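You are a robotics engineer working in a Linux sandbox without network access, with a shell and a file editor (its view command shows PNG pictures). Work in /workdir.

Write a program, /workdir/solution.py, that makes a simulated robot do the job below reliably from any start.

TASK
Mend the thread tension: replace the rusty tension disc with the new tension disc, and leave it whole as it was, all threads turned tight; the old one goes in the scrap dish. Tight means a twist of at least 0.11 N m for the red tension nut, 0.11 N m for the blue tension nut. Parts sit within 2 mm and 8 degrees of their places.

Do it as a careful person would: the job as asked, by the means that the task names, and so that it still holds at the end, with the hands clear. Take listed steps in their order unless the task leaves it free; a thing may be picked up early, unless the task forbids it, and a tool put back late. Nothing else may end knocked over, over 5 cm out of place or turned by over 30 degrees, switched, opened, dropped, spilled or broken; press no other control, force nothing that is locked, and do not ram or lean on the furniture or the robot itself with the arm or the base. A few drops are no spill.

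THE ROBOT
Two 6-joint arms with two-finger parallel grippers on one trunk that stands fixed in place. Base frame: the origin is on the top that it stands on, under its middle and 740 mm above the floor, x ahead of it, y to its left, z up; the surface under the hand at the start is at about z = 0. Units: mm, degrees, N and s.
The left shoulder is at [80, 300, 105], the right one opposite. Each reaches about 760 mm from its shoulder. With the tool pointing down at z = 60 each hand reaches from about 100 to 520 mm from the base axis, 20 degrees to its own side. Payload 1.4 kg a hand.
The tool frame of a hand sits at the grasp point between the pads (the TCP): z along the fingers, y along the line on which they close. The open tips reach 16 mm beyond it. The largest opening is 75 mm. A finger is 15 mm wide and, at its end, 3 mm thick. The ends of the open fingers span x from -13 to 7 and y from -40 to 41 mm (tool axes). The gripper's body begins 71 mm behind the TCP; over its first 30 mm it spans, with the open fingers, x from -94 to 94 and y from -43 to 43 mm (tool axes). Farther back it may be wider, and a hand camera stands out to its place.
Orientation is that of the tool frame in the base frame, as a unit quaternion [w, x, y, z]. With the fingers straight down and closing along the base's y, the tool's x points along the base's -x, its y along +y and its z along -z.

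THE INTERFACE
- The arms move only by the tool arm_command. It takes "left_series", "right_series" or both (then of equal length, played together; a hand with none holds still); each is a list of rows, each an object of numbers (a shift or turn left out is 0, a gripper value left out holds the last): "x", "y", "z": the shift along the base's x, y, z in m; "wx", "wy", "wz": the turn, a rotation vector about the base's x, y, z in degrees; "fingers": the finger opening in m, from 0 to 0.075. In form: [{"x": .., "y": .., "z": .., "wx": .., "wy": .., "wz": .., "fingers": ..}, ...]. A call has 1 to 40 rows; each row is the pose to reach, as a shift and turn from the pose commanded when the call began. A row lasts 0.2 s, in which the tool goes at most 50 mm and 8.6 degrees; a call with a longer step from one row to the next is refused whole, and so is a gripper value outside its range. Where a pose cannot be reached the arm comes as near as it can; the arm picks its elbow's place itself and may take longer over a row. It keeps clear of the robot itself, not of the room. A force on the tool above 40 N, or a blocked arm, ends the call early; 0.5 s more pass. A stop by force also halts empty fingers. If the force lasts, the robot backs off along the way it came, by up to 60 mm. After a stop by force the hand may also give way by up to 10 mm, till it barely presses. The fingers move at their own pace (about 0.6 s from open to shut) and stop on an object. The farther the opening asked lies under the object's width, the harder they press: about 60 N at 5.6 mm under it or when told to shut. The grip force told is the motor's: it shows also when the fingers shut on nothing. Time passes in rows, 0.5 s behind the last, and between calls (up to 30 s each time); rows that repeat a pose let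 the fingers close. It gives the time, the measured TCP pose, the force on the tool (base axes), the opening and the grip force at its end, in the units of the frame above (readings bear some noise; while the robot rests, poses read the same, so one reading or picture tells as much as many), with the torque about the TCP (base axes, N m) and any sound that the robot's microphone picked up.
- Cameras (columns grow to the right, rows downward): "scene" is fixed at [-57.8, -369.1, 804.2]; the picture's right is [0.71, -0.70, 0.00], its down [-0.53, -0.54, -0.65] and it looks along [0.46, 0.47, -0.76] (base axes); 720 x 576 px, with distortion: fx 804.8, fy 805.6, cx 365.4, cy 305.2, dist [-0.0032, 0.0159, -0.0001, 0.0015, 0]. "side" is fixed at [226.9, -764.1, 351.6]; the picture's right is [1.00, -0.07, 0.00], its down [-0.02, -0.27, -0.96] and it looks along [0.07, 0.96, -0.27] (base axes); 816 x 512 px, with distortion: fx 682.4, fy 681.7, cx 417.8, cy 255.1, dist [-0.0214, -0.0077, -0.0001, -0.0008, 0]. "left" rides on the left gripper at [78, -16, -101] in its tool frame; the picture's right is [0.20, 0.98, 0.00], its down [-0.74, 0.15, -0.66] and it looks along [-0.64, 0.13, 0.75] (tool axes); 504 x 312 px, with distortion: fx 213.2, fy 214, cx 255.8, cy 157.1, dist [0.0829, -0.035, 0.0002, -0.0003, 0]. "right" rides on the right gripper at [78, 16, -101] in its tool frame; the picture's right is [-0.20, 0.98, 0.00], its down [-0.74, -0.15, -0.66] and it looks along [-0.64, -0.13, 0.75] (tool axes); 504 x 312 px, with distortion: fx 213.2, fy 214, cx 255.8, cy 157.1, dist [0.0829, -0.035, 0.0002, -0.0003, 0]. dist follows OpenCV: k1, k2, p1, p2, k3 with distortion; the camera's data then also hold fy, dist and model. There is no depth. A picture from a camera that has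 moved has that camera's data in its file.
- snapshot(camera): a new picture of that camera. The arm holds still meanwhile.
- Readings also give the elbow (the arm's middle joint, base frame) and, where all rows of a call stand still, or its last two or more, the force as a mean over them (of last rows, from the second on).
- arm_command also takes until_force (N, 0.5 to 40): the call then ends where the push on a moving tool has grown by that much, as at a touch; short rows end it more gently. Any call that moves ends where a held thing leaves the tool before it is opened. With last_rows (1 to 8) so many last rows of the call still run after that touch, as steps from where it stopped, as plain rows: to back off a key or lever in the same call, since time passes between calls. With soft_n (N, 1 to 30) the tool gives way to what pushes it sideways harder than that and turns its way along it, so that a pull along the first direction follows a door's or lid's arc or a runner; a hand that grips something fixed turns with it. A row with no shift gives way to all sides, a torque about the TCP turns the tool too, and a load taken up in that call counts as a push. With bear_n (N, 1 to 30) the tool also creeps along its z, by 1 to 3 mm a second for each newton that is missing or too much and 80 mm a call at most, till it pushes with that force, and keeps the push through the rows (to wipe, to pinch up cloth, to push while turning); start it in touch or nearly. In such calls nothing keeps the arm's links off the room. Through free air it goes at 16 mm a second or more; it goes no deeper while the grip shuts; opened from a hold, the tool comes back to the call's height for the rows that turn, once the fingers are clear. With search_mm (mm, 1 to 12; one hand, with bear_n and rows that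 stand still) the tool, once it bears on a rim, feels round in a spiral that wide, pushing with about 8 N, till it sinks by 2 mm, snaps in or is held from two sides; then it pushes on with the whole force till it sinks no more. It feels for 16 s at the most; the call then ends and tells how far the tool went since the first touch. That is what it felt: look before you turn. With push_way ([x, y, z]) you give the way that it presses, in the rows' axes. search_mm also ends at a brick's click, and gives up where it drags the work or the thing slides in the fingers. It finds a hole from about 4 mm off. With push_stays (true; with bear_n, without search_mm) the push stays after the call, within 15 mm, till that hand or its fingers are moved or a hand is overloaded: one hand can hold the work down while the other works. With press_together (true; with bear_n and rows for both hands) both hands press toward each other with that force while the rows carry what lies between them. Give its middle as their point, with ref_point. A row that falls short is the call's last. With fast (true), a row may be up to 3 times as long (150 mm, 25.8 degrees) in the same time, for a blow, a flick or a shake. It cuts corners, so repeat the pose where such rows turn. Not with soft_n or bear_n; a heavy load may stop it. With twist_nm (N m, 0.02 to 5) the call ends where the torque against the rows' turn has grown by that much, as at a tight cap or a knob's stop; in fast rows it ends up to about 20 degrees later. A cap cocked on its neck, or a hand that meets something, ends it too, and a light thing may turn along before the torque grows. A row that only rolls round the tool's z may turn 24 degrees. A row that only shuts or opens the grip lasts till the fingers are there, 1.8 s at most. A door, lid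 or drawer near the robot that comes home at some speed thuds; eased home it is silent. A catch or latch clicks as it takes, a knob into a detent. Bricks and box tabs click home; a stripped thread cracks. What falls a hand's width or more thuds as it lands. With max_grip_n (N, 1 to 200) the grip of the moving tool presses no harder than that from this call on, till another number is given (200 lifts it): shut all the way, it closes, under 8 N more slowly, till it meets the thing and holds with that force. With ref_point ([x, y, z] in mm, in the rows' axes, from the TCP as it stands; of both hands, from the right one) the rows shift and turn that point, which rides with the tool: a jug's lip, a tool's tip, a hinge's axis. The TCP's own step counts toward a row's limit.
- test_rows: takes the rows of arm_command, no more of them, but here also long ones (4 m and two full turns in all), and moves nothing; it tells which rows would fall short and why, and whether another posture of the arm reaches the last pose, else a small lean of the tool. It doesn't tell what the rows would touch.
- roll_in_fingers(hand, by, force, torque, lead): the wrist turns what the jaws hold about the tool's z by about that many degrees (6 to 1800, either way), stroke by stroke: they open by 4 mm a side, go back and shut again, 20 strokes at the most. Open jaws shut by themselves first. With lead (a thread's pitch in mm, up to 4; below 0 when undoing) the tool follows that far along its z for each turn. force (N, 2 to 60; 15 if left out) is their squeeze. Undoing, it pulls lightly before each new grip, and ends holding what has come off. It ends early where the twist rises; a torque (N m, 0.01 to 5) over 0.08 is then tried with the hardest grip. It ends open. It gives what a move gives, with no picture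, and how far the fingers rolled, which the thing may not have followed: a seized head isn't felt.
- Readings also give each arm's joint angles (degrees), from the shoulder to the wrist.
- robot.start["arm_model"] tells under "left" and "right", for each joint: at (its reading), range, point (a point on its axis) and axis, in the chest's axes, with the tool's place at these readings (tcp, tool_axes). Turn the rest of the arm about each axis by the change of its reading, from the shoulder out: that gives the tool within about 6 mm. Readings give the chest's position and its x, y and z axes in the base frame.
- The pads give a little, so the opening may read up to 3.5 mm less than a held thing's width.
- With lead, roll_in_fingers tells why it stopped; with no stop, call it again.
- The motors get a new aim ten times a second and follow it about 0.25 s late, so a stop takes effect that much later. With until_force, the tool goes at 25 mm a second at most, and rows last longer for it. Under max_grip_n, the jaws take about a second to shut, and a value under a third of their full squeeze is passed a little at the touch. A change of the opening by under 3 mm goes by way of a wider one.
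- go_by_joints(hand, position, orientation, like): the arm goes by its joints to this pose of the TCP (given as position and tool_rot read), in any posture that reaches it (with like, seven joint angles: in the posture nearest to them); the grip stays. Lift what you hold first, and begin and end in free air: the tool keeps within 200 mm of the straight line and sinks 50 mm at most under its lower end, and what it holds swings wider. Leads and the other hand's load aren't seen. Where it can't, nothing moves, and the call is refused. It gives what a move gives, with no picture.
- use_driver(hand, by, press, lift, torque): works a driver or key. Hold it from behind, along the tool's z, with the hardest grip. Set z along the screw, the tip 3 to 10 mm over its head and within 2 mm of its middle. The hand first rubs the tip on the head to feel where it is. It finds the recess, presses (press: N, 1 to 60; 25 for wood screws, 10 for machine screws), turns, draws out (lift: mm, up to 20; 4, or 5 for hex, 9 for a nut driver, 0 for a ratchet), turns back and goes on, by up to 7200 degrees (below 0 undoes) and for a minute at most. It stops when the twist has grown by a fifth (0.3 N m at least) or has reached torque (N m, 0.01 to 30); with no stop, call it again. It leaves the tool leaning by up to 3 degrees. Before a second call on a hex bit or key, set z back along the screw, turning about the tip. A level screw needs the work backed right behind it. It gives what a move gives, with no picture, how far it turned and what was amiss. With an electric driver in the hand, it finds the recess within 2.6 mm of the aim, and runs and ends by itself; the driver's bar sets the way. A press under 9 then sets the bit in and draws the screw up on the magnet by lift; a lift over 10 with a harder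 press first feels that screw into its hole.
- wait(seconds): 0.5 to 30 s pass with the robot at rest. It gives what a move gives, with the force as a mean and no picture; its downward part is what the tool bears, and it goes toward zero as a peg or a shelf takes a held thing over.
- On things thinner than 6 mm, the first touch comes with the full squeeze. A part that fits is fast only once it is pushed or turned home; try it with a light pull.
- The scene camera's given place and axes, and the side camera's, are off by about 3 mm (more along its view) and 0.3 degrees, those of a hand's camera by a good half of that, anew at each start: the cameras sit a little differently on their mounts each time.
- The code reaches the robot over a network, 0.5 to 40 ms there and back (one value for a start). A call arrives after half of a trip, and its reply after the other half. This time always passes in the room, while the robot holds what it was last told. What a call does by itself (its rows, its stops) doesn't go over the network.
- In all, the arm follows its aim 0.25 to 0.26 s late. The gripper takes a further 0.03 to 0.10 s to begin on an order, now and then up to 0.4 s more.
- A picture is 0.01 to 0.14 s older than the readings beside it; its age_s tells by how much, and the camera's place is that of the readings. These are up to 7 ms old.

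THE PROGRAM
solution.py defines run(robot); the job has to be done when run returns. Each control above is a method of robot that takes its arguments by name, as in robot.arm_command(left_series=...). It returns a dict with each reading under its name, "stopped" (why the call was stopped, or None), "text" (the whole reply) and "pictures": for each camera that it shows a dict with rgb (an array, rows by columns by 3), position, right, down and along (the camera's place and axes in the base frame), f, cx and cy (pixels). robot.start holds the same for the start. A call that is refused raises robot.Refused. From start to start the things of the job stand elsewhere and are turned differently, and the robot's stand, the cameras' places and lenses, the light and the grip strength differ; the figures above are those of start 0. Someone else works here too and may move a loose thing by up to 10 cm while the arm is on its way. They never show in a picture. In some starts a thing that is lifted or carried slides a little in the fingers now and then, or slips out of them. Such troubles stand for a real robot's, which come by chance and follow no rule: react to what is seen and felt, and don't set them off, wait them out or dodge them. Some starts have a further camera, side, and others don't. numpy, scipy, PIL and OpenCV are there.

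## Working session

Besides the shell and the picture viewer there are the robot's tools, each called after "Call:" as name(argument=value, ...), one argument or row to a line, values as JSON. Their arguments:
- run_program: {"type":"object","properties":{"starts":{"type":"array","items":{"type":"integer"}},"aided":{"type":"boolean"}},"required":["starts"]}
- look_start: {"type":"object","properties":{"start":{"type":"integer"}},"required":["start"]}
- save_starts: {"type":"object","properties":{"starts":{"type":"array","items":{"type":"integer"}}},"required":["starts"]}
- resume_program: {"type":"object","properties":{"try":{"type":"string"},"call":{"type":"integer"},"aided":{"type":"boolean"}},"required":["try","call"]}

Start 0 reads:
clock: 0.0
left_position: [396.1, 295.8, 120.8]
left_tool_rot: [-0.004, 0.0, 1.0, -0.003]
left_wrist_force: [0.4, -0.3, -0.5]
left_ft_torque: [-0.01, 0.02, -0.01]
left_opening: 75.0
left_finger_force: 0.0
left_joint angles: [0.5, 24.7, 0.0, 75.4, 80.3, 89.7, 0.5]
left_elbow: [191.1, 299.0, 345.0]
right_position: [396.6, -295.7, 124.0]
right_tool_rot: [-0.009, 0.0, 1.0, 0.003]
right_wrist_force: [-0.2, 0.3, -0.3]
right_ft_torque: [0.02, 0.0, 0.0]
right_opening: 75.0
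right_finger_force: 0.0
right_joint angles: [0.4, 25.5, 0.0, 73.7, 81.8, 89.6, 0.5]
right_elbow: [194.1, -298.9, 343.0]
chest position: [-0.2, 0.1, 104.9]
chest axes: [[1.0, 0.0, 0.0], [0.0, 1.0, 0.0], [0.0, 0.0, 1.0]]
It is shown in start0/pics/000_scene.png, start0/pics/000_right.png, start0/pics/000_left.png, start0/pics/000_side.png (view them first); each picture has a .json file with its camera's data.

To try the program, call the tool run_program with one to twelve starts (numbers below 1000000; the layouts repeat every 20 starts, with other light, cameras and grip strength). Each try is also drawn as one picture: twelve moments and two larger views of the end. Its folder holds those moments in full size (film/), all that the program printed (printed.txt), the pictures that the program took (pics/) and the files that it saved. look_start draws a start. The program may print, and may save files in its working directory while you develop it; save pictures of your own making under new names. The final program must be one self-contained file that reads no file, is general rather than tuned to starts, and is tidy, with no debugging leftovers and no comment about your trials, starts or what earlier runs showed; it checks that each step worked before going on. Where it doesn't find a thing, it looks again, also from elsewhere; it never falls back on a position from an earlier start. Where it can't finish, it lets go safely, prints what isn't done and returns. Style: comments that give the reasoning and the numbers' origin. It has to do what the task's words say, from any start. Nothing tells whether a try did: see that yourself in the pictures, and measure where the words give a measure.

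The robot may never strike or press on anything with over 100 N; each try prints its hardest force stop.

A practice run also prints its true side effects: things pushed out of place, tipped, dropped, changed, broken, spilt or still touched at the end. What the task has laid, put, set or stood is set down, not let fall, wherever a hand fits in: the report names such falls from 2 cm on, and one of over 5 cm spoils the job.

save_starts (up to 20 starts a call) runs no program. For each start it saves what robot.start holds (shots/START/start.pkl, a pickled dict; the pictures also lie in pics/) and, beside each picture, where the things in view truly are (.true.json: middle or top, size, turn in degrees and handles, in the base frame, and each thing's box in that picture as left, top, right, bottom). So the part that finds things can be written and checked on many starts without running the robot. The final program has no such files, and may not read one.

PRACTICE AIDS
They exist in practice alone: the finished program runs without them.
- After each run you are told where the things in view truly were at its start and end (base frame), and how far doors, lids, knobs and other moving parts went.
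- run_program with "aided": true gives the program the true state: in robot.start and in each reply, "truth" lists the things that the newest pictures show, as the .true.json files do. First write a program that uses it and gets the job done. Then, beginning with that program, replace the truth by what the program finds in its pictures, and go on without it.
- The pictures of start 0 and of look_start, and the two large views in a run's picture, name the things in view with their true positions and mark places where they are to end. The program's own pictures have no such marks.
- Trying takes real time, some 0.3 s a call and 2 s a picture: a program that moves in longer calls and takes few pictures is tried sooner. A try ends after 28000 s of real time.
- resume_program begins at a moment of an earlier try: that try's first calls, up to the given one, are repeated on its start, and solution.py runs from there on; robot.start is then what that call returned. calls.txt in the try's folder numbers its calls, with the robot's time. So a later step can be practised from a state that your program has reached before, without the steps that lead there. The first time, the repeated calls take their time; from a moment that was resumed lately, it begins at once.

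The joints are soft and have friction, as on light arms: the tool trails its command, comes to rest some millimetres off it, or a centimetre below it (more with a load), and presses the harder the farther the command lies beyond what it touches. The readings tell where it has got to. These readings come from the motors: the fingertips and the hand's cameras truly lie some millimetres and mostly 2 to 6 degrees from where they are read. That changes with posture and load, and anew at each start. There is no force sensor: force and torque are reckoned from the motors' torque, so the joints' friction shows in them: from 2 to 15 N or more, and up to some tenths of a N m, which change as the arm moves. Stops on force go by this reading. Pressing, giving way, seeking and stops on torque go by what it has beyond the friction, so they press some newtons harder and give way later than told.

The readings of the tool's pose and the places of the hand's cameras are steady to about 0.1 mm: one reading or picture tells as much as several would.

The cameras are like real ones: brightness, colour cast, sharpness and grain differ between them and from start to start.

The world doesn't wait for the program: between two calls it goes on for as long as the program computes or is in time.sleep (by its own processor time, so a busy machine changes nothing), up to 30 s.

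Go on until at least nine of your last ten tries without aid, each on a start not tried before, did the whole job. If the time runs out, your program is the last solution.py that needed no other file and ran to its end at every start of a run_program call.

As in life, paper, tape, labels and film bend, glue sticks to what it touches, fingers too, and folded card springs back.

```bash
cd /workdir; ls -laR . | head -50; cat start0/pics/*.json; nproc; python3 -V
```

```text
.:
total 16
drwxr-xr-x  4 agent agent 4096 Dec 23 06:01 .
drwxr-xr-x 22 root  root  4096 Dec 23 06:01 ..
drwxr-xr-x  2 agent agent 4096 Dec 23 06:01 pics
drwxr-xr-x  3 agent agent 4096 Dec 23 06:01 start0

./pics:
total 8
drwxr-xr-x 2 agent agent 4096 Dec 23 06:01 .
drwxr-xr-x 4 agent agent 4096 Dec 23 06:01 ..

./start0:
total 12
drwxr-xr-x 3 agent agent 4096 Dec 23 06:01 .
drwxr-xr-x 4 agent agent 4096 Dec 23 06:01 ..
drwxr-xr-x 2 agent agent 4096 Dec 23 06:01 pics

./start0/pics:
total 1556
drwxr-xr-x 2 agent agent   4096 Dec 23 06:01 .
drwxr-xr-x 3 agent agent   4096 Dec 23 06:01 ..
-rw-r--r-- 1 agent agent    273 Jan  1  1970 000_left.json
-rw-r--r-- 1 agent agent 175576 Jan  1  1970 000_left.png
-rw-r--r-- 1 agent agent    271 Jan  1  1970 000_right.json
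-rw-r--r-- 1 agent agent 177086 Jan  1  1970 000_right.png
-rw-r--r-- 1 agent agent    275 Jan  1  1970 000_scene.json
-rw-r--r-- 1 agent agent 602017 Jan  1  1970 000_scene.png
-rw-r--r-- 1 agent agent    275 Jan  1  1970 000_side.json
-rw-r--r-- 1 agent agent 609420 Jan  1  1970 000_side.png
{"position": [318.9, 280.2, 223.2], "right": [-0.2038, 0.979, -0.0027], "down": [0.7436, 0.1565, 0.6501], "along": [0.6369, 0.1305, -0.7599], "f": 213.2, "cx": 255.8, "cy": 157.1, "fy": 214.0, "dist": [0.0829, -0.035, 0.0002, -0.0003, 0], "model": "radial", "age_s": 0.039}{"position": [321.6, -281.2, 227.0], "right": [0.2031, 0.9791, 0.0034], "down": [0.7497, -0.1577, 0.6429], "along": [0.63, -0.128, -0.766], "f": 213.2, "cx": 255.8, "cy": 157.1, "fy": 214.0, "dist": [0.0829, -0.035, 0.0002, -0.0003, 0], "model": "radial", "age_s": 0.047}{"position": [-57.8, -369.1, 804.2], "right": [0.7147, -0.6994, 0.0], "down": [-0.5305, -0.5421, -0.6517], "along": [0.4558, 0.4658, -0.7585], "f": 804.8, "cx": 365.4, "cy": 305.2, "fy": 805.6, "dist": [-0.0032, 0.0159, -0.0001, 0.0015, 0], "model": "radial", "age_s": 0.109}{"position": [226.9, -764.1, 351.6], "right": [0.9976, -0.0686, 0.0], "down": [-0.0185, -0.2686, -0.9631], "along": [0.0661, 0.9608, -0.2692], "f": 682.4, "cx": 417.8, "cy": 255.1, "fy": 681.7, "dist": [-0.0214, -0.0077, -0.0001, -0.0008, 0], "model": "radial", "age_s": 0.1}2
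Python 3.13.15
```

View /workdir/start0/pics/000_scene.png

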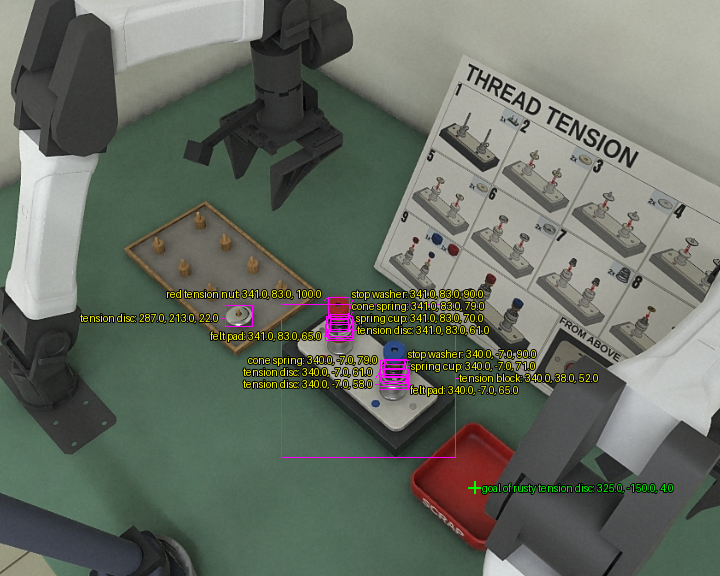

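View /workdir/start0/pics/000_right.png

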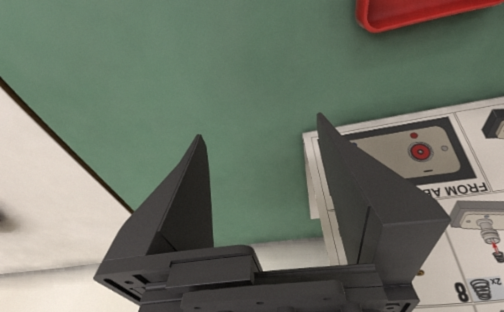

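View /workdir/start0/pics/000_left.png

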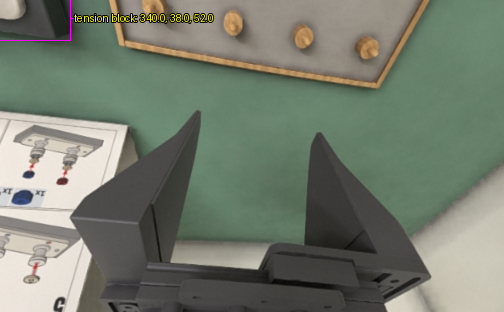

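View /workdir/start0/pics/000_side.png

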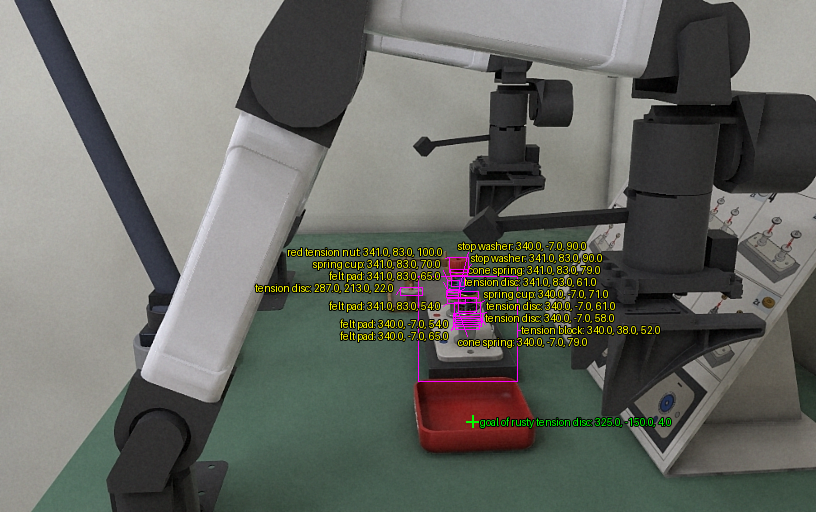

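Call:
save_starts(
  starts=[0,1,2,3,4,5,6,7,8,9,10,11,12,13,14,15,16,17,18,19],
)

```text
shots/0: start.pkl, pics/000_scene.true.json, pics/000_right.true.json, pics/000_left.true.json, pics/000_side.true.json
shots/1: start.pkl, pics/000_scene.true.json, pics/000_right.true.json, pics/000_left.true.json, pics/000_side.true.json
shots/2: start.pkl, pics/000_scene.true.json, pics/000_right.true.json, pics/000_left.true.json, pics/000_side.true.json
shots/3: start.pkl, pics/000_scene.true.json, pics/000_right.true.json, pics/000_left.true.json, pics/000_side.true.json
shots/4: start.pkl, pics/000_scene.true.json, pics/000_right.true.json, pics/000_left.true.json, pics/000_side.true.json
shots/5: start.pkl, pics/000_scene.true.json, pics/000_right.true.json, pics/000_left.true.json, pics/000_side.true.json
shots/6: start.pkl, pics/000_scene.true.json, pics/000_right.true.json, pics/000_left.true.json, pics/000_side.true.json
shots/7: start.pkl, pics/000_scene.true.json, pics/000_right.true.json, pics/000_left.true.json, pics/000_side.true.json
shots/8: start.pkl, pics/000_scene.true.json, pics/000_right.true.json, pics/000_left.true.json, pics/000_side.true.json
shots/9: start.pkl, pics/000_scene.true.json, pics/000_right.true.json, pics/000_left.true.json, pics/000_side.true.json
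shots/10: start.pkl, pics/000_scene.true.json, pics/000_right.true.json, pics/000_left.true.json, pics/000_side.true.json
shots/11: start.pkl, pics/000_scene.true.json, pics/000_right.true.json, pics/000_left.true.json, pics/000_side.true.json
shots/12: start.pkl, pics/000_scene.true.json, pics/000_right.true.json, pics/000_left.true.json, pics/000_side.true.json
shots/13: start.pkl, pics/000_scene.true.json, pics/000_right.true.json, pics/000_left.true.json, pics/000_side.true.json
shots/14: start.pkl, pics/000_scene.true.json, pics/000_right.true.json, pics/000_left.true.json, pics/000_side.true.json
shots/15: start.pkl, pics/000_scene.true.json, pics/000_right.true.json, pics/000_left.true.json, pics/000_side.true.json
shots/16: start.pkl, pics/000_scene.true.json, pics/000_right.true.json, pics/000_left.true.json, pics/000_side.true.json
shots/17: start.pkl, pics/000_scene.true.json, pics/000_right.true.json, pics/000_left.true.json, pics/000_side.true.json
shots/18: start.pkl, pics/000_scene.true.json, pics/000_right.true.json, pics/000_left.true.json, pics/000_side.true.json
shots/19: start.pkl, pics/000_scene.true.json, pics/000_right.true.json, pics/000_left.true.json, pics/000_side.true.json
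```

```bash
cd /workdir; ls shots/0 shots/0/pics; python3 -c "
import json
d=json.load(open('shots/0/pics/000_scene.true.json'))
print(type(d))
for t in (d if isinstance(d,list) else d.items()): print(t)
"; python3 -c "
import pickle
d=pickle.load(open('shots/0/start.pkl','rb'))
for k,v in d.items():
    if k=='pictures':
        for c,p in v.items(): print(c,{a:(b if a!='rgb' else b.shape) for a,b in p.items()})
    else: print(k,':',v)
"; pip list 2>/dev/null
```

```text
shots/0:
pics
start.pkl

shots/0/pics:
000_left.json
000_left.png
000_left.true.json
000_right.json
000_right.png
000_right.true.json
000_scene.json
000_scene.png
000_scene.true.json
000_side.json
000_side.png
000_side.true.json
<class 'dict'>
('time_s', 0.0)
('things', [{'name': 'tension block', 'centre': [340.0, 38.0, 52.0], 'size': [200.0, 100.0, 104.0], 'yaw': -90.0, 'tilt': 0, 'foot_top_z': [0.0, 104.0], 'box': [281, 304, 455, 457]}, {'name': 'felt pad', 'centre': [341.0, 83.0, 54.0], 'size': [29.0, 28.0, 4.0], 'yaw': -90.0, 'tilt': 0, 'foot_top_z': [52.0, 56.0]}, {'name': 'tension disc', 'centre': [287.0, 213.0, 22.0], 'size': [33.0, 31.0, 4.0], 'yaw': -90.0, 'tilt': 180, 'foot_top_z': [20.0, 24.0], 'box': [225, 305, 252, 326]}, {'name': 'tension disc', 'centre': [341.0, 83.0, 61.0], 'size': [33.0, 31.0, 4.0], 'yaw': -90.0, 'tilt': 0, 'foot_top_z': [59.0, 63.0], 'box': [325, 324, 353, 340]}, {'name': 'felt pad', 'centre': [341.0, 83.0, 65.0], 'size': [29.0, 28.0, 4.0], 'yaw': -90.0, 'tilt': 0, 'foot_top_z': [63.0, 67.0], 'box': [328, 329, 352, 338]}, {'name': 'spring cup', 'centre': [341.0, 83.0, 70.0], 'size': [30.0, 29.0, 7.0], 'yaw': -90.0, 'tilt': 0, 'foot_top_z': [67.0, 74.0], 'box': [326, 316, 352, 336]}, {'name': 'cone spring', 'centre': [341.0, 83.0, 79.0], 'size': [21.0, 20.0, 18.0], 'yaw':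 -90.0, 'tilt': 0, 'foot_top_z': [70.0, 88.0], 'box': [330, 319, 348, 331]}, {'name': 'stop washer', 'centre': [341.0, 83.0, 90.0], 'size': [22.0, 21.0, 4.0], 'yaw': -90.0, 'tilt': 0, 'foot_top_z': [88.0, 92.0], 'box': [330, 314, 348, 322]}, {'name': 'felt pad', 'centre': [340.0, -7.0, 54.0], 'size': [29.0, 28.0, 4.0], 'yaw': -90.0, 'tilt': 0, 'foot_top_z': [52.0, 56.0]}, {'name': 'tension disc', 'centre': [340.0, -7.0, 58.0], 'size': [33.0, 31.0, 4.0], 'yaw': -90.0, 'tilt': 180, 'foot_top_z': [56.0, 60.0], 'box': [379, 377, 408, 389]}, {'name': 'tension disc', 'centre': [340.0, -7.0, 61.0], 'size': [33.0, 31.0, 4.0], 'yaw': -90.0, 'tilt': 0, 'foot_top_z': [60.0, 63.0], 'box': [379, 369, 408, 386]}, {'name': 'felt pad', 'centre': [340.0, -7.0, 65.0], 'size': [29.0, 28.0, 4.0], 'yaw': -90.0, 'tilt': 0, 'foot_top_z': [63.0, 67.0], 'box': [381, 374, 406, 383]}, {'name': 'spring cup', 'centre': [340.0, -7.0, 71.0], 'size': [30.0, 29.0, 7.0], 'yaw': -90.0, 'tilt': 0, 'foot_top_z': [67.0, 74.0], 'box': [380, 360, 407, 381]}, {'name': 'cone spring', 'centre': [340.0, -7.0, 79.0], 'size': [21.0, 20.0, 18.0], 'yaw': -90.0, 'tilt': 0, 'foot_top_z': [70.0, 88.0], 'box': [384, 364, 403, 376]}, {'name': 'stop washer', 'centre': [340.0, -7.0, 90.0], 'size': [22.0, 21.0, 4.0], 'yaw': -90.0, 'tilt': 0, 'foot_top_z': [88.0, 92.0], 'box': [384, 359, 404, 368]}, {'name': 'red tension nut', 'centre': [341.0, 83.0, 100.0], 'size': [25.0, 25.0, 15.0], 'yaw': -90.0, 'tilt': 0, 'foot_top_z': [92.0, 107.0], 'box': [328, 297, 349, 318]}])
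stopped : None
text : clock: 0.0
left_position: [396.1, 295.8, 120.8]
left_tool_rot: [-0.004, 0.0, 1.0, -0.003]
left_wrist_force: [0.4, -0.3, -0.5]
left_ft_torque: [-0.01, 0.02, -0.01]
left_opening: 75.0
left_finger_force: 0.0
left_joint angles: [0.5, 24.7, 0.0, 75.4, 80.3, 89.7, 0.5]
left_elbow: [191.1, 299.0, 345.0]
right_position: [396.6, -295.7, 124.0]
right_tool_rot: [-0.009, 0.0, 1.0, 0.003]
right_wrist_force: [-0.2, 0.3, -0.3]
right_ft_torque: [0.02, 0.0, 0.0]
right_opening: 75.0
right_finger_force: 0.0
right_joint angles: [0.4, 25.5, 0.0, 73.7, 81.8, 89.6, 0.5]
right_elbow: [194.1, -298.9, 343.0]
chest position: [-0.2, 0.1, 104.9]
chest axes: [[1.0, 0.0, 0.0], [0.0, 1.0, 0.0], [0.0, 0.0, 1.0]]
clock : 0.0
left_position : [396.1, 295.8, 120.8]
left_tool_rot : [-0.004, 0.0, 1.0, -0.003]
left_wrist_force : [0.4, -0.3, -0.5]
left_ft_torque : [-0.01, 0.02, -0.01]
left_opening : 75.0
left_finger_force : 0.0
left_joint angles : [0.5, 24.7, 0.0, 75.4, 80.3, 89.7, 0.5]
left_elbow : [191.1, 299.0, 345.0]
right_position : [396.6, -295.7, 124.0]
right_tool_rot : [-0.009, 0.0, 1.0, 0.003]
right_wrist_force : [-0.2, 0.3, -0.3]
right_ft_torque : [0.02, 0.0, 0.0]
right_opening : 75.0
right_finger_force : 0.0
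right_joint angles : [0.4, 25.5, 0.0, 73.7, 81.8, 89.6, 0.5]
right_elbow : [194.1, -298.9, 343.0]
chest position : [-0.2, 0.1, 104.9]
chest axes : [[1.0, 0.0, 0.0], [0.0, 1.0, 0.0], [0.0, 0.0, 1.0]]
scene {'position': array([ -57.8, -369.1,  804.2]), 'right': array([ 0.7147, -0.6994,  0.    ]), 'down': array([-0.5305, -0.5421, -0.6517]), 'along': array([ 0.4558,  0.4658, -0.7585]), 'f': 804.8, 'cx': 365.4, 'cy': 305.2, 'fy': 805.6, 'dist': array([-0.0032,  0.0159, -0.0001,  0.0015,  0.    ]), 'model': 'radial', 'age_s': 0.109, 'rgb': (576, 720, 3)}
right {'position': array([ 321.6, -281.2,  227. ]), 'right': array([0.2031, 0.9791, 0.0034]), 'down': array([ 0.7497, -0.1577,  0.6429]), 'along': array([ 0.63 , -0.128, -0.766]), 'f': 213.2, 'cx': 255.8, 'cy': 157.1, 'fy': 214.0, 'dist': array([ 0.0829, -0.035 ,  0.0002, -0.0003,  0.    ]), 'model': 'radial', 'age_s': 0.047, 'rgb': (312, 504, 3)}
left {'position': array([318.9, 280.2, 223.2]), 'right': array([-0.2038,  0.979 , -0.0027]), 'down': array([0.7436, 0.1565, 0.6501]), 'along': array([ 0.6369,  0.1305, -0.7599]), 'f': 213.2, 'cx': 255.8, 'cy': 157.1, 'fy': 214.0, 'dist': array([ 0.0829, -0.035 ,  0.0002, -0.0003,  0.    ]), 'model': 'radial', 'age_s': 0.039, 'rgb': (312, 504, 3)}
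side {'position': array([ 226.9, -764.1,  351.6]), 'right': array([ 0.9976, -0.0686,  0.    ]), 'down': array([-0.0185, -0.2686, -0.9631]), 'along': array([ 0.0661,  0.9608, -0.2692]), 'f': 682.4, 'cx': 417.8, 'cy': 255.1, 'fy': 681.7, 'dist': array([-0.0214, -0.0077, -0.0001, -0.0008,  0.    ]), 'model': 'radial', 'age_s': 0.1, 'rgb': (512, 816, 3)}
arm_model : {'left': {'at': [0.51, 24.75, 0.0, 75.41, 80.34, 89.74, 0.52], 'range': [[-148.0, 173.0], [-88.0, 118.0], [0.0, 0.0], [2.0, 175.0], [-88.0, 88.0], [2.0, 178.0], [-118.0, 118.0]], 'point': [[60.0, 300.0, -40.9], [80.0, 299.8, 0.0], [80.0, 299.8, 0.0], [190.5, 298.8, 239.8], [442.2, 296.6, 255.6], [481.1, 296.3, 181.3], [441.3, 296.4, 146.3]], 'axis': [[0.0, 0.0, -1.0], [0.0089, 1.0, 0.0], [0.0, 0.0, 0.0], [0.0089, 1.0, 0.0], [0.0089, 1.0, 0.0], [0.9999, -0.0089, -0.0088], [0.0089, 0.0045, 1.0]], 'slides': [False, False, False, False, False, False, False], 'tcp': [396.1, 295.8, 15.7], 'tool_axes': [[-1.0, -0.0003, 0.0089], [-0.0003, 1.0, -0.0045], [-0.0089, -0.0045, -1.0]]}, 'right': {'at': [0.43, 25.49, 0.0, 73.7, 81.81, 89.6, 0.48], 'range': [[-148.0, 173.0], [-88.0, 118.0], [0.0, 0.0], [2.0, 175.0], [-88.0, 88.0], [2.0, 178.0], [-118.0, 118.0]], 'point': [[60.0, -300.0, -40.9], [80.0, -299.8, 0.0], [80.0, -299.8, 0.0], [193.6, -299.0, 238.3], [445.0, -297.1, 258.4], [483.2, -296.8, 183.8], [443.1, -296.9, 149.2]], 'axis': [[0.0, 0.0, 1.0], [-0.0076, 1.0, 0.0], [0.0, 0.0, 0.0], [-0.0076, 1.0, 0.0], [-0.0076, 1.0, 0.0], [-0.9998, -0.0076, 0.0174], [-0.0175, 0.0068, -0.9998]], 'slides': [False, False, False, False, False, False, False], 'tcp': [396.8, -295.9, 19.0], 'tool_axes': [[-0.9998, 0.0008, 0.0175], [0.001, 1.0, 0.0068], [-0.0175, 0.0068, -0.9998]]}}
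```

```bash
cd /workdir; python3 -c "
import json,glob
for s in range(20):
    print('---',s, sorted(x.split('_')[-1] for x in glob.glob(f'shots/{s}/pics/*.png')))
    seen={}
    for c in ['scene','side','left','right']:
        try: d=json.load(open(f'shots/{s}/pics/000_{c}.true.json'))
        except: continue
        for t in d['things']:
            seen[(t['name'],tuple(t['centre']))]=t
    for k,t in seen.items():
        if 'disc' in k[0] or 'block' in k[0] or 'nut' in k[0] or k[0] not in ('felt pad','spring cup','cone spring','stop washer'): print('  ',t['name'],t['centre'],t['size'],t['yaw'],t['tilt'])
"
python3 -c "
from PIL import Image
ims=[Image.open(f'/workdir/shots/{s}/pics/000_scene.png') for s in range(20)]
print([i.size for i in ims])
for k in range(0,20,4):
    W=Image.new('RGB',(1600,1200))
    for j in range(4):
        W.paste(ims[k+j],((j%2)*800,(j//2)*600))
    W.save(f'/tmp/sc{k}.png')
im=ims[0].crop((360,40,720,420)).resize((1440,1520),Image.LANCZOS); im.save('/tmp/chart.png')
"
```

```text
--- 0 ['left.png', 'right.png', 'scene.png', 'side.png']
   tension block [340.0, 38.0, 52.0] [200.0, 100.0, 104.0] -90.0 0
   tension disc [287.0, 213.0, 22.0] [33.0, 31.0, 4.0] -90.0 180
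   tension disc [341.0, 83.0, 61.0] [33.0, 31.0, 4.0] -90.0 0
   tension disc [340.0, -7.0, 58.0] [33.0, 31.0, 4.0] -90.0 180
   tension disc [340.0, -7.0, 61.0] [33.0, 31.0, 4.0] -90.0 0
   red tension nut [341.0, 83.0, 100.0] [25.0, 25.0, 15.0] -90.0 0
--- 1 ['left.png', 'right.png', 'scene.png', 'side.png']
   tension block [241.0, -49.0, 52.0] [200.0, 100.0, 104.0] -73.0 0
   tension disc [225.0, 142.0, 22.0] [33.0, 31.0, 4.0] -87.0 180
   tension disc [227.0, -6.0, 61.0] [33.0, 31.0, 4.0] -73.0 0
   tension disc [254.0, -92.0, 58.0] [33.0, 31.0, 4.0] -73.0 180
   tension disc [254.0, -92.0, 61.0] [33.0, 31.0, 4.0] -73.0 0
   red tension nut [227.0, -6.0, 100.0] [25.0, 25.0, 15.0] -73.0 0
--- 2 ['left.png', 'right.png', 'scene.png', 'side.png']
   tension block [297.0, 101.0, 52.0] [200.0, 100.0, 104.0] -87.0 0
   tension disc [296.0, 282.0, 22.0] [33.0, 31.0, 4.0] -87.0 180
   tension disc [294.0, 146.0, 61.0] [33.0, 31.0, 4.0] -87.0 0
   tension disc [300.0, 57.0, 58.0] [33.0, 31.0, 4.0] -87.0 180
   tension disc [300.0, 57.0, 61.0] [33.0, 31.0, 4.0] -87.0 0
   red tension nut [294.0, 146.0, 100.0] [25.0, 25.0, 15.0] -87.0 0
--- 3 ['left.png', 'right.png', 'scene.png', 'side.png']
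   tension block [125.0, 37.0, 52.0] [200.0, 100.0, 104.0] -86.0 0
   tension disc [164.0, 219.0, 22.0] [33.0, 31.0, 4.0] -95.0 180
   tension disc [121.0, 81.0, 61.0] [33.0, 31.0, 4.0] -86.0 0
   tension disc [128.0, -8.0, 58.0] [33.0, 31.0, 4.0] -86.0 180
   tension disc [128.0, -8.0, 61.0] [33.0, 31.0, 4.0] -86.0 0
   red tension nut [121.0, 81.0, 100.0] [25.0, 25.0, 15.0] -86.0 0
--- 4 ['left.png', 'right.png', 'scene.png', 'side.png']
   tension block [142.0, 84.0, 52.0] [200.0, 100.0, 104.0] -86.0 0
   tension disc [175.0, 266.0, 22.0] [33.0, 31.0, 4.0] -85.0 180
   tension disc [139.0, 129.0, 61.0] [33.0, 31.0, 4.0] -86.0 0
   tension disc [145.0, 39.0, 58.0] [33.0, 31.0, 4.0] -86.0 180
   tension disc [145.0, 39.0, 61.0] [33.0, 31.0, 4.0] -86.0 0
   red tension nut [139.0, 129.0, 100.0] [25.0, 25.0, 15.0] -86.0 0
   blue tension nut [145.0, 39.0, 99.0] [25.0, 25.0, 15.0] -86.0 0
   rusty tension disc [139.0, 129.0, 58.0] [33.0, 31.0, 4.0] -86.0 180
--- 5 ['left.png', 'right.png', 'scene.png', 'side.png']
   tension block [240.0, 91.0, 52.0] [200.0, 100.0, 104.0] -78.0 0
   tension disc [225.0, 246.0, 22.0] [33.0, 31.0, 4.0] -86.0 180
   tension disc [230.0, 135.0, 61.0] [33.0, 31.0, 4.0] -78.0 0
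   tension disc [250.0, 47.0, 58.0] [33.0, 31.0, 4.0] -78.0 180
   tension disc [250.0, 47.0, 61.0] [33.0, 31.0, 4.0] -78.0 0
   red tension nut [230.0, 135.0, 100.0] [25.0, 25.0, 15.0] -78.0 0
--- 6 ['left.png', 'right.png', 'scene.png', 'side.png']
   tension block [300.0, 97.0, 52.0] [200.0, 100.0, 104.0] -85.0 0
   tension disc [228.0, 266.0, 22.0] [33.0, 31.0, 4.0] -85.0 180
   tension disc [295.0, 142.0, 61.0] [33.0, 31.0, 4.0] -85.0 0
   tension disc [304.0, 53.0, 58.0] [33.0, 31.0, 4.0] -85.0 180
   tension disc [304.0, 53.0, 61.0] [33.0, 31.0, 4.0] -85.0 0
   red tension nut [295.0, 142.0, 100.0] [25.0, 25.0, 15.0] -85.0 0
--- 7 ['left.png', 'right.png', 'scene.png', 'side.png']
   tension block [217.0, 121.0, 52.0] [200.0, 100.0, 104.0] -93.0 0
   tension disc [267.0, 281.0, 22.0] [33.0, 31.0, 4.0] -87.0 180
   tension disc [220.0, 166.0, 61.0] [33.0, 31.0, 4.0] -93.0 0
   tension disc [215.0, 76.0, 58.0] [33.0, 31.0, 4.0] -93.0 180
   tension disc [215.0, 76.0, 61.0] [33.0, 31.0, 4.0] -93.0 0
   red tension nut [220.0, 166.0, 100.0] [25.0, 25.0, 15.0] -93.0 0
--- 8 ['left.png', 'right.png', 'scene.png', 'side.png']
   tension block [180.0, 104.0, 52.0] [200.0, 100.0, 104.0] -96.0 0
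   tension disc [241.0, 288.0, 22.0] [33.0, 31.0, 4.0] -92.0 180
   tension disc [185.0, 149.0, 61.0] [33.0, 31.0, 4.0] -96.0 0
   tension disc [176.0, 59.0, 58.0] [33.0, 31.0, 4.0] -96.0 180
   tension disc [176.0, 59.0, 61.0] [33.0, 31.0, 4.0] -96.0 0
   red tension nut [185.0, 149.0, 100.0] [25.0, 25.0, 15.0] -96.0 0
--- 9 ['left.png', 'right.png', 'scene.png', 'side.png']
   tension block [231.0, 79.0, 52.0] [200.0, 100.0, 104.0] -71.0 0
   tension disc [283.0, 267.0, 22.0] [33.0, 31.0, 4.0] -96.0 180
   tension disc [216.0, 122.0, 61.0] [33.0, 31.0, 4.0] -71.0 0
   tension disc [246.0, 37.0, 58.0] [33.0, 31.0, 4.0] -71.0 180
   tension disc [246.0, 37.0, 61.0] [33.0, 31.0, 4.0] -71.0 0
   red tension nut [216.0, 122.0, 100.0] [25.0, 25.0, 15.0] -71.0 0
--- 10 ['left.png', 'right.png', 'scene.png', 'side.png']
   tension block [170.0, 95.0, 52.0] [200.0, 100.0, 104.0] -95.0 0
   tension disc [225.0, 254.0, 22.0] [33.0, 31.0, 4.0] -88.0 180
   tension disc [174.0, 140.0, 61.0] [33.0, 31.0, 4.0] -95.0 0
   tension disc [166.0, 50.0, 58.0] [33.0, 31.0, 4.0] -95.0 180
   tension disc [166.0, 50.0, 61.0] [33.0, 31.0, 4.0] -95.0 0
   red tension nut [174.0, 140.0, 100.0] [25.0, 25.0, 15.0] -95.0 0
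   blue tension nut [166.0, 50.0, 99.0] [25.0, 25.0, 15.0] -95.0 0
   rusty tension disc [174.0, 140.0, 58.0] [33.0, 31.0, 4.0] -95.0 180
--- 11 ['left.png', 'right.png', 'scene.png', 'side.png']
   tension block [342.0, 28.0, 52.0] [200.0, 100.0, 104.0] -88.0 0
   tension disc [281.0, 200.0, 22.0] [33.0, 31.0, 4.0] -88.0 180
   tension disc [340.0, 72.0, 61.0] [33.0, 31.0, 4.0] -88.0 0
   tension disc [344.0, -17.0, 58.0] [33.0, 31.0, 4.0] -88.0 180
   tension disc [344.0, -17.0, 61.0] [33.0, 31.0, 4.0] -88.0 0
   red tension nut [340.0, 72.0, 100.0] [25.0, 25.0, 15.0] -88.0 0
--- 12 ['left.png', 'right.png', 'scene.png', 'side.png']
   tension block [290.0, -3.0, 52.0] [200.0, 100.0, 104.0] -92.0 0
   tension disc [240.0, 173.0, 22.0] [33.0, 31.0, 4.0] -92.0 180
   tension disc [291.0, 42.0, 61.0] [33.0, 31.0, 4.0] -92.0 0
   tension disc [289.0, -48.0, 58.0] [33.0, 31.0, 4.0] -92.0 180
   tension disc [289.0, -48.0, 61.0] [33.0, 31.0, 4.0] -92.0 0
   red tension nut [291.0, 42.0, 100.0] [25.0, 25.0, 15.0] -92.0 0
--- 13 ['left.png', 'right.png', 'scene.png', 'side.png']
   tension block [262.0, 38.0, 52.0] [200.0, 100.0, 104.0] -74.0 0
   tension disc [231.0, 201.0, 22.0] [33.0, 31.0, 4.0] -85.0 180
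   tension disc [249.0, 82.0, 61.0] [33.0, 31.0, 4.0] -74.0 0
   tension disc [274.0, -5.0, 58.0] [33.0, 31.0, 4.0] -74.0 180
   tension disc [274.0, -5.0, 61.0] [33.0, 31.0, 4.0] -74.0 0
   red tension nut [249.0, 82.0, 100.0] [25.0, 25.0, 15.0] -74.0 0
--- 14 ['left.png', 'right.png', 'scene.png', 'side.png']
   tension block [257.0, 2.0, 52.0] [200.0, 100.0, 104.0] -76.0 0
   tension disc [282.0, 175.0, 22.0] [33.0, 31.0, 4.0] -88.0 180
   tension disc [247.0, 46.0, 61.0] [33.0, 31.0, 4.0] -76.0 0
   tension disc [268.0, -42.0, 58.0] [33.0, 31.0, 4.0] -76.0 180
   tension disc [268.0, -42.0, 61.0] [33.0, 31.0, 4.0] -76.0 0
   red tension nut [247.0, 46.0, 100.0] [25.0, 25.0, 15.0] -76.0 0
--- 15 ['left.png', 'right.png', 'scene.png', 'side.png']
   tension block [345.0, 120.0, 52.0] [200.0, 100.0, 104.0] -61.0 0
   tension disc [281.0, 310.0, 22.0] [33.0, 31.0, 4.0] -86.0 180
   tension disc [324.0, 159.0, 61.0] [33.0, 31.0, 4.0] -61.0 0
   tension disc [367.0, 80.0, 58.0] [33.0, 31.0, 4.0] -61.0 180
   tension disc [367.0, 80.0, 61.0] [33.0, 31.0, 4.0] -61.0 0
   red tension nut [324.0, 159.0, 100.0] [25.0, 25.0, 15.0] -61.0 0
--- 16 ['left.png', 'right.png', 'scene.png', 'side.png']
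   tension block [256.0, 89.0, 52.0] [200.0, 100.0, 104.0] -79.0 0
   tension disc [234.0, 280.0, 22.0] [33.0, 31.0, 4.0] -88.0 180
   tension disc [247.0, 133.0, 61.0] [33.0, 31.0, 4.0] -79.0 0
   tension disc [264.0, 45.0, 58.0] [33.0, 31.0, 4.0] -79.0 180
   tension disc [264.0, 45.0, 61.0] [33.0, 31.0, 4.0] -79.0 0
   red tension nut [247.0, 134.0, 100.0] [25.0, 25.0, 15.0] -79.0 0
--- 17 ['left.png', 'right.png', 'scene.png', 'side.png']
   tension block [204.0, -4.0, 52.0] [200.0, 100.0, 104.0] -95.0 0
   tension disc [229.0, 193.0, 22.0] [33.0, 31.0, 4.0] -90.0 180
   tension disc [208.0, 41.0, 61.0] [33.0, 31.0, 4.0] -95.0 0
   tension disc [200.0, -49.0, 58.0] [33.0, 31.0, 4.0] -95.0 180
   tension disc [200.0, -49.0, 61.0] [33.0, 31.0, 4.0] -95.0 0
   red tension nut [208.0, 41.0, 100.0] [25.0, 25.0, 15.0] -95.0 0
   blue tension nut [200.0, -49.0, 99.0] [25.0, 25.0, 15.0] -95.0 0
   rusty tension disc [208.0, 41.0, 58.0] [33.0, 31.0, 4.0] -95.0 180
--- 18 ['left.png', 'right.png', 'scene.png', 'side.png']
   tension block [150.0, 63.0, 52.0] [200.0, 100.0, 104.0] -90.0 0
   tension disc [178.0, 248.0, 22.0] [33.0, 31.0, 4.0] -85.0 180
   tension disc [150.0, 108.0, 61.0] [33.0, 31.0, 4.0] -90.0 0
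   tension disc [150.0, 18.0, 58.0] [33.0, 31.0, 4.0] -90.0 180
   tension disc [150.0, 18.0, 61.0] [33.0, 31.0, 4.0] -90.0 0
   red tension nut [150.0, 108.0, 100.0] [25.0, 25.0, 15.0] -90.0 0
--- 19 ['left.png', 'right.png', 'scene.png', 'side.png']
   tension block [139.0, 92.0, 52.0] [200.0, 100.0, 104.0] -104.0 0
   tension disc [202.0, 289.0, 22.0] [33.0, 31.0, 4.0] -88.0 180
   tension disc [150.0, 136.0, 61.0] [33.0, 31.0, 4.0] -104.0 0
   tension disc [128.0, 48.0, 58.0] [33.0, 31.0, 4.0] -104.0 180
   tension disc [128.0, 48.0, 61.0] [33.0, 31.0, 4.0] -104.0 0
   red tension nut [150.0, 136.0, 100.0] [25.0, 25.0, 15.0] -104.0 0
[(720, 576), (720, 576), (720, 576), (720, 576), (720, 576), (720, 576), (720, 576), (720, 576), (720, 576), (720, 576), (720, 576), (720, 576), (720, 576), (720, 576), (720, 576), (720, 576), (720, 576), (720, 576), (720, 576), (720, 576)]
```

View /tmp/sc0.png

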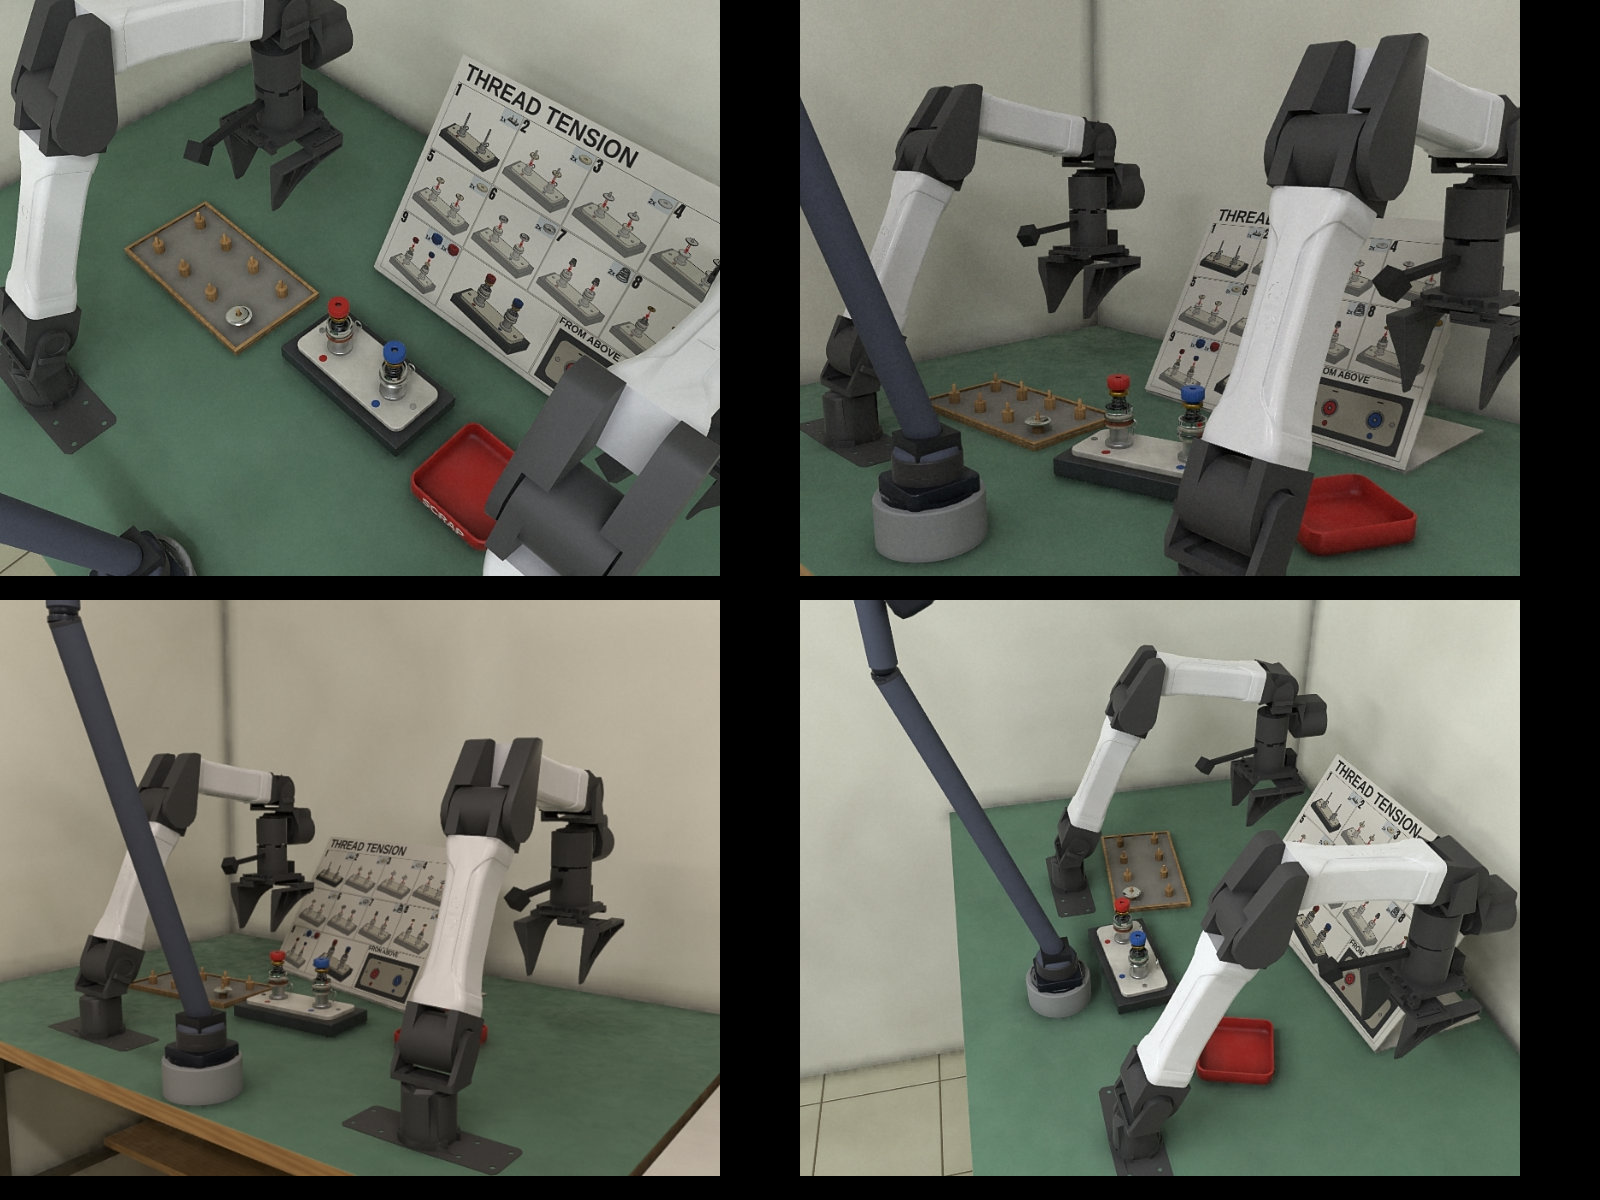

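View /tmp/chart.png

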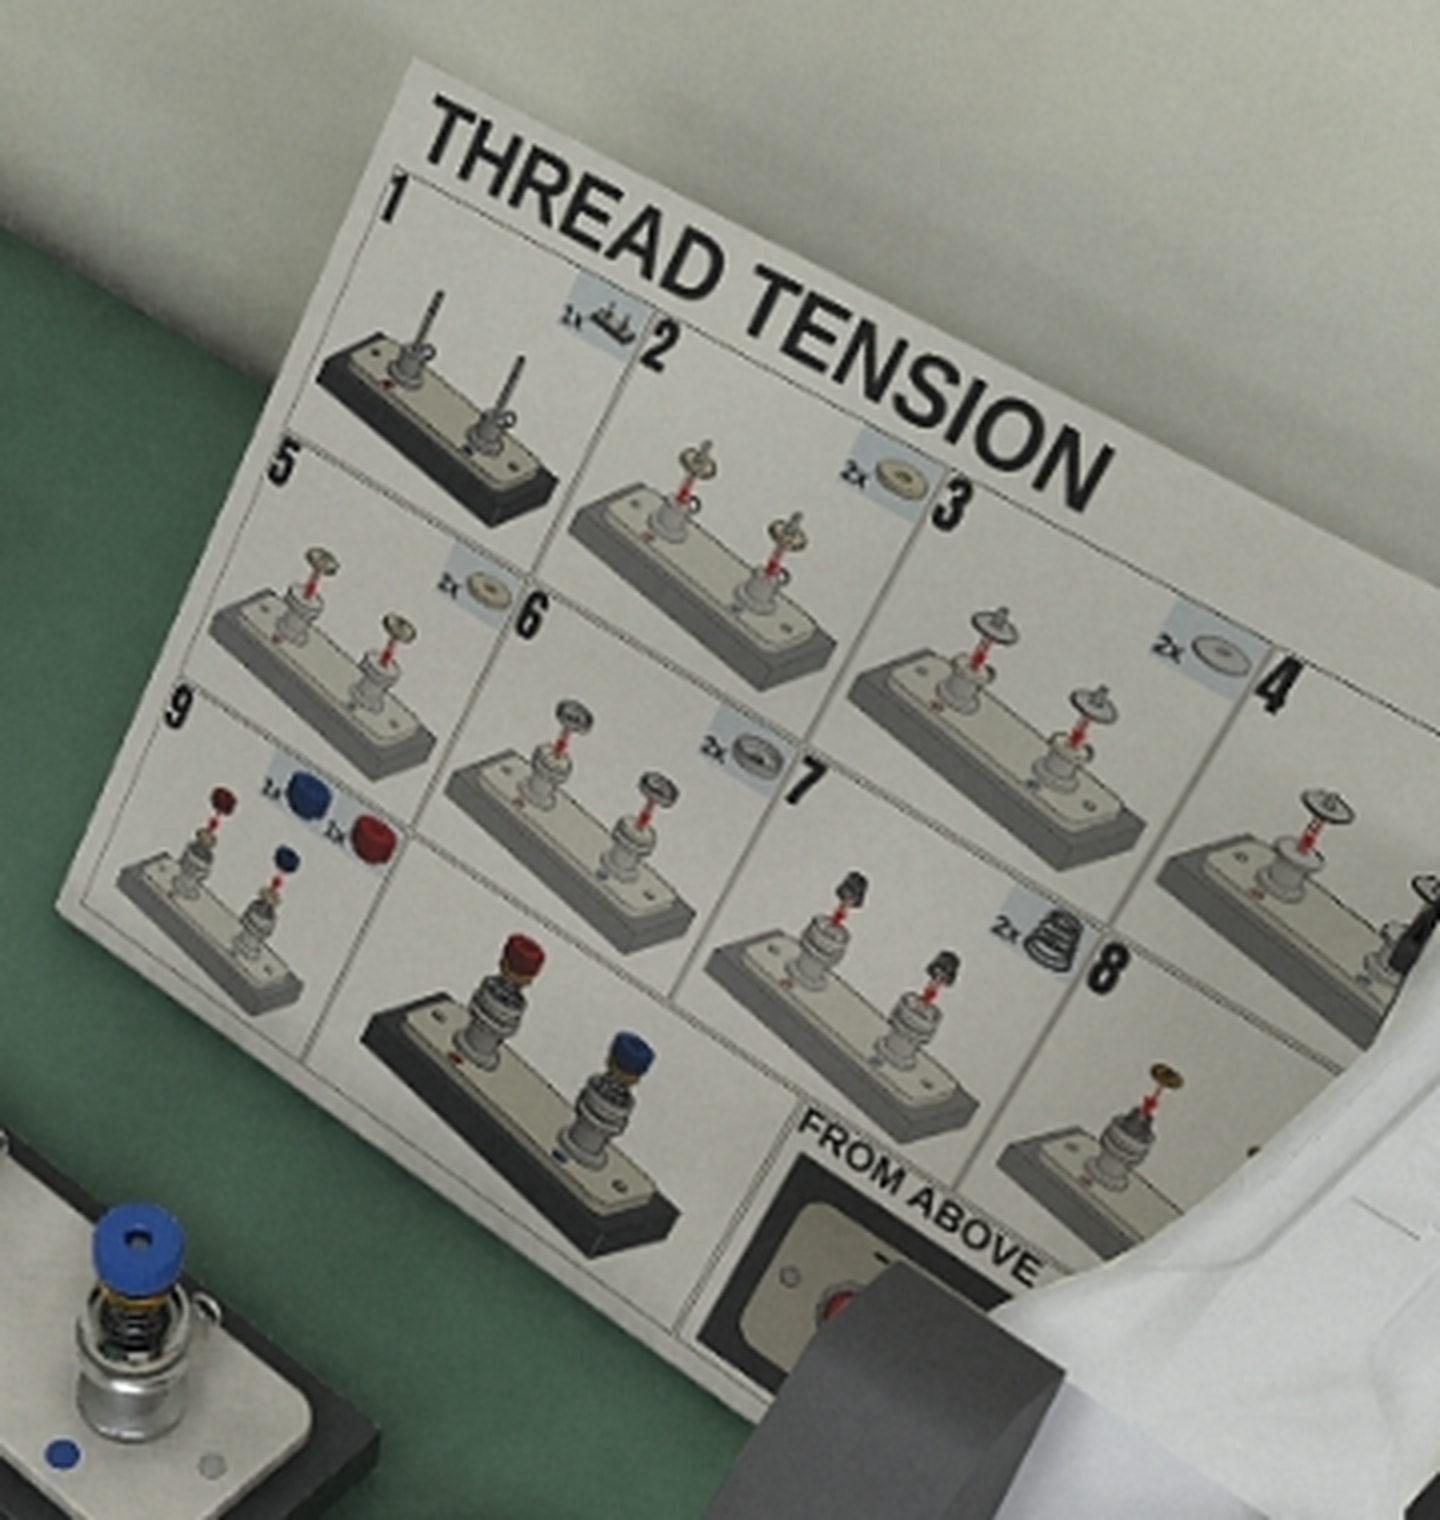

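```bash
cd /workdir; cat > /tmp/crop.py <<'E'
import json,pickle,numpy as np,cv2
from PIL import Image
def proj(c,P):
    d=np.asarray(P,float)-c['position']; x=d@c['right']/(d@c['along']); y=d@c['down']/(d@c['along'])
    k=c['dist']; r=x*x+y*y; s=1+k[0]*r+k[1]*r*r
    return c['cx']+c['f']*x*s, c['cy']+c['fy']*y*s
for cam in ['scene','side']:
  W=Image.new('RGB',(5*320,4*320))
  for s in range(20):
    d=pickle.load(open(f'shots/{s}/start.pkl','rb'))
    c=d['pictures'][cam]
    t=[t for t in json.load(open(f'shots/{s}/pics/000_scene.true.json'))['things'] if t['name']=='tension block'][0]
    u,v=proj(c,np.array(t['centre'])+[0,0,15])
    W.paste(Image.fromarray(c['rgb']).crop((int(u-64),int(v-64),int(u+64),int(v+64))).resize((320,320),Image.LANCZOS),((s%5)*320,(s//5)*320))
    print(cam,s,c['position'],c['f'],c['rgb'].shape)
  W.save(f'/tmp/z{cam}.png')
E
python3 /tmp/crop.py
python3 -c "
from PIL import Image
W=Image.new('RGB',(4*480,4*384))
for j in range(16):
    W.paste(Image.open(f'/workdir/shots/{j+4}/pics/000_scene.png').resize((480,384),Image.LANCZOS),((j%4)*480,(j//4)*384))
W.save('/tmp/all.png')
"
```

```text
scene 0 [ -57.8 -369.1  804.2] 804.8 (576, 720, 3)
scene 1 [-339.6 -640.   355.4] 804.8 (576, 720, 3)
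scene 2 [-649.8 -748.4  393.4] 804.8 (576, 720, 3)
scene 3 [ -63.6 -948.5  898.3] 804.8 (576, 720, 3)
scene 4 [ -88.8 -683.9  648.3] 724.3 (576, 720, 3)
scene 5 [-633.6 -795.3  430.9] 804.8 (576, 720, 3)
scene 6 [-320.1 -550.9  369.3] 752.1 (576, 720, 3)
scene 7 [-117.1 -442.1  790.7] 769.1 (576, 720, 3)
scene 8 [ -44.9 -499.2  798.1] 711.2 (576, 720, 3)
scene 9 [ -538.5 -1281.3   637.8] 804.8 (576, 720, 3)
scene 10 [ -42.  -511.5  876.5] 763.3 (576, 720, 3)
scene 11 [  -6.9 -742.6  338.7] 804.8 (576, 720, 3)
scene 12 [-183.4 -618.5  514.9] 804.8 (576, 720, 3)
scene 13 [-299.5 -933.5  627.5] 804.8 (576, 720, 3)
scene 14 [  186.3 -1170.9   378.4] 804.8 (576, 720, 3)
scene 15 [-199.6 -603.7  385.1] 753.4 (576, 720, 3)
scene 16 [-177.2 -716.3  389.1] 776.3 (576, 720, 3)
scene 17 [-167.4  493.6  755.2] 804.8 (576, 720, 3)
scene 18 [ 226.9 -545.7  842.9] 740.0 (576, 720, 3)
scene 19 [-495.5 -539.1  358.8] 701.1 (576, 720, 3)
side 0 [ 226.9 -764.1  351.6] 682.4 (512, 816, 3)
side 1 [ 263.3 -844.3  355.4] 644.1 (512, 816, 3)
side 2 [  162.3 -1179.5   414.5] 682.4 (512, 816, 3)
side 3 [-311.6 -674.8  419.8] 682.4 (512, 816, 3)
side 4 [ -865.7 -1115.6   743.7] 682.4 (512, 816, 3)
side 5 [-60.8  50.5 994.4] 682.4 (512, 816, 3)
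side 6 [  230.6 -1129.2   408.9] 682.4 (512, 816, 3)
side 7 [ -246.6 -1035.5   431. ] 682.4 (512, 816, 3)
side 8 [-413.4  501.7  414.1] 682.4 (512, 816, 3)
side 9 [-166.3 -664.7  428.9] 682.4 (512, 816, 3)
side 10 [ -720.2 -1330.7   457.3] 682.4 (512, 816, 3)
side 11 [ -744.4 -1059.8   696.5] 682.4 (512, 816, 3)
side 12 [ -563.  -1196.2   805.9] 682.4 (512, 816, 3)
side 13 [  1.6 -32.1 973.6] 682.4 (512, 816, 3)
side 14 [  15.3   -1.9 1007.6] 664.7 (512, 816, 3)
side 15 [ -652.8 -1177.2   553. ] 682.4 (512, 816, 3)
side 16 [-273.7  600.8  525.6] 672.6 (512, 816, 3)
side 17 [ -281.2 -1005.2   581.4] 682.4 (512, 816, 3)
side 18 [-365.8 -584.   532.6] 682.4 (512, 816, 3)
side 19 [ 400.6 -791.4  358.8] 682.4 (512, 816, 3)
```

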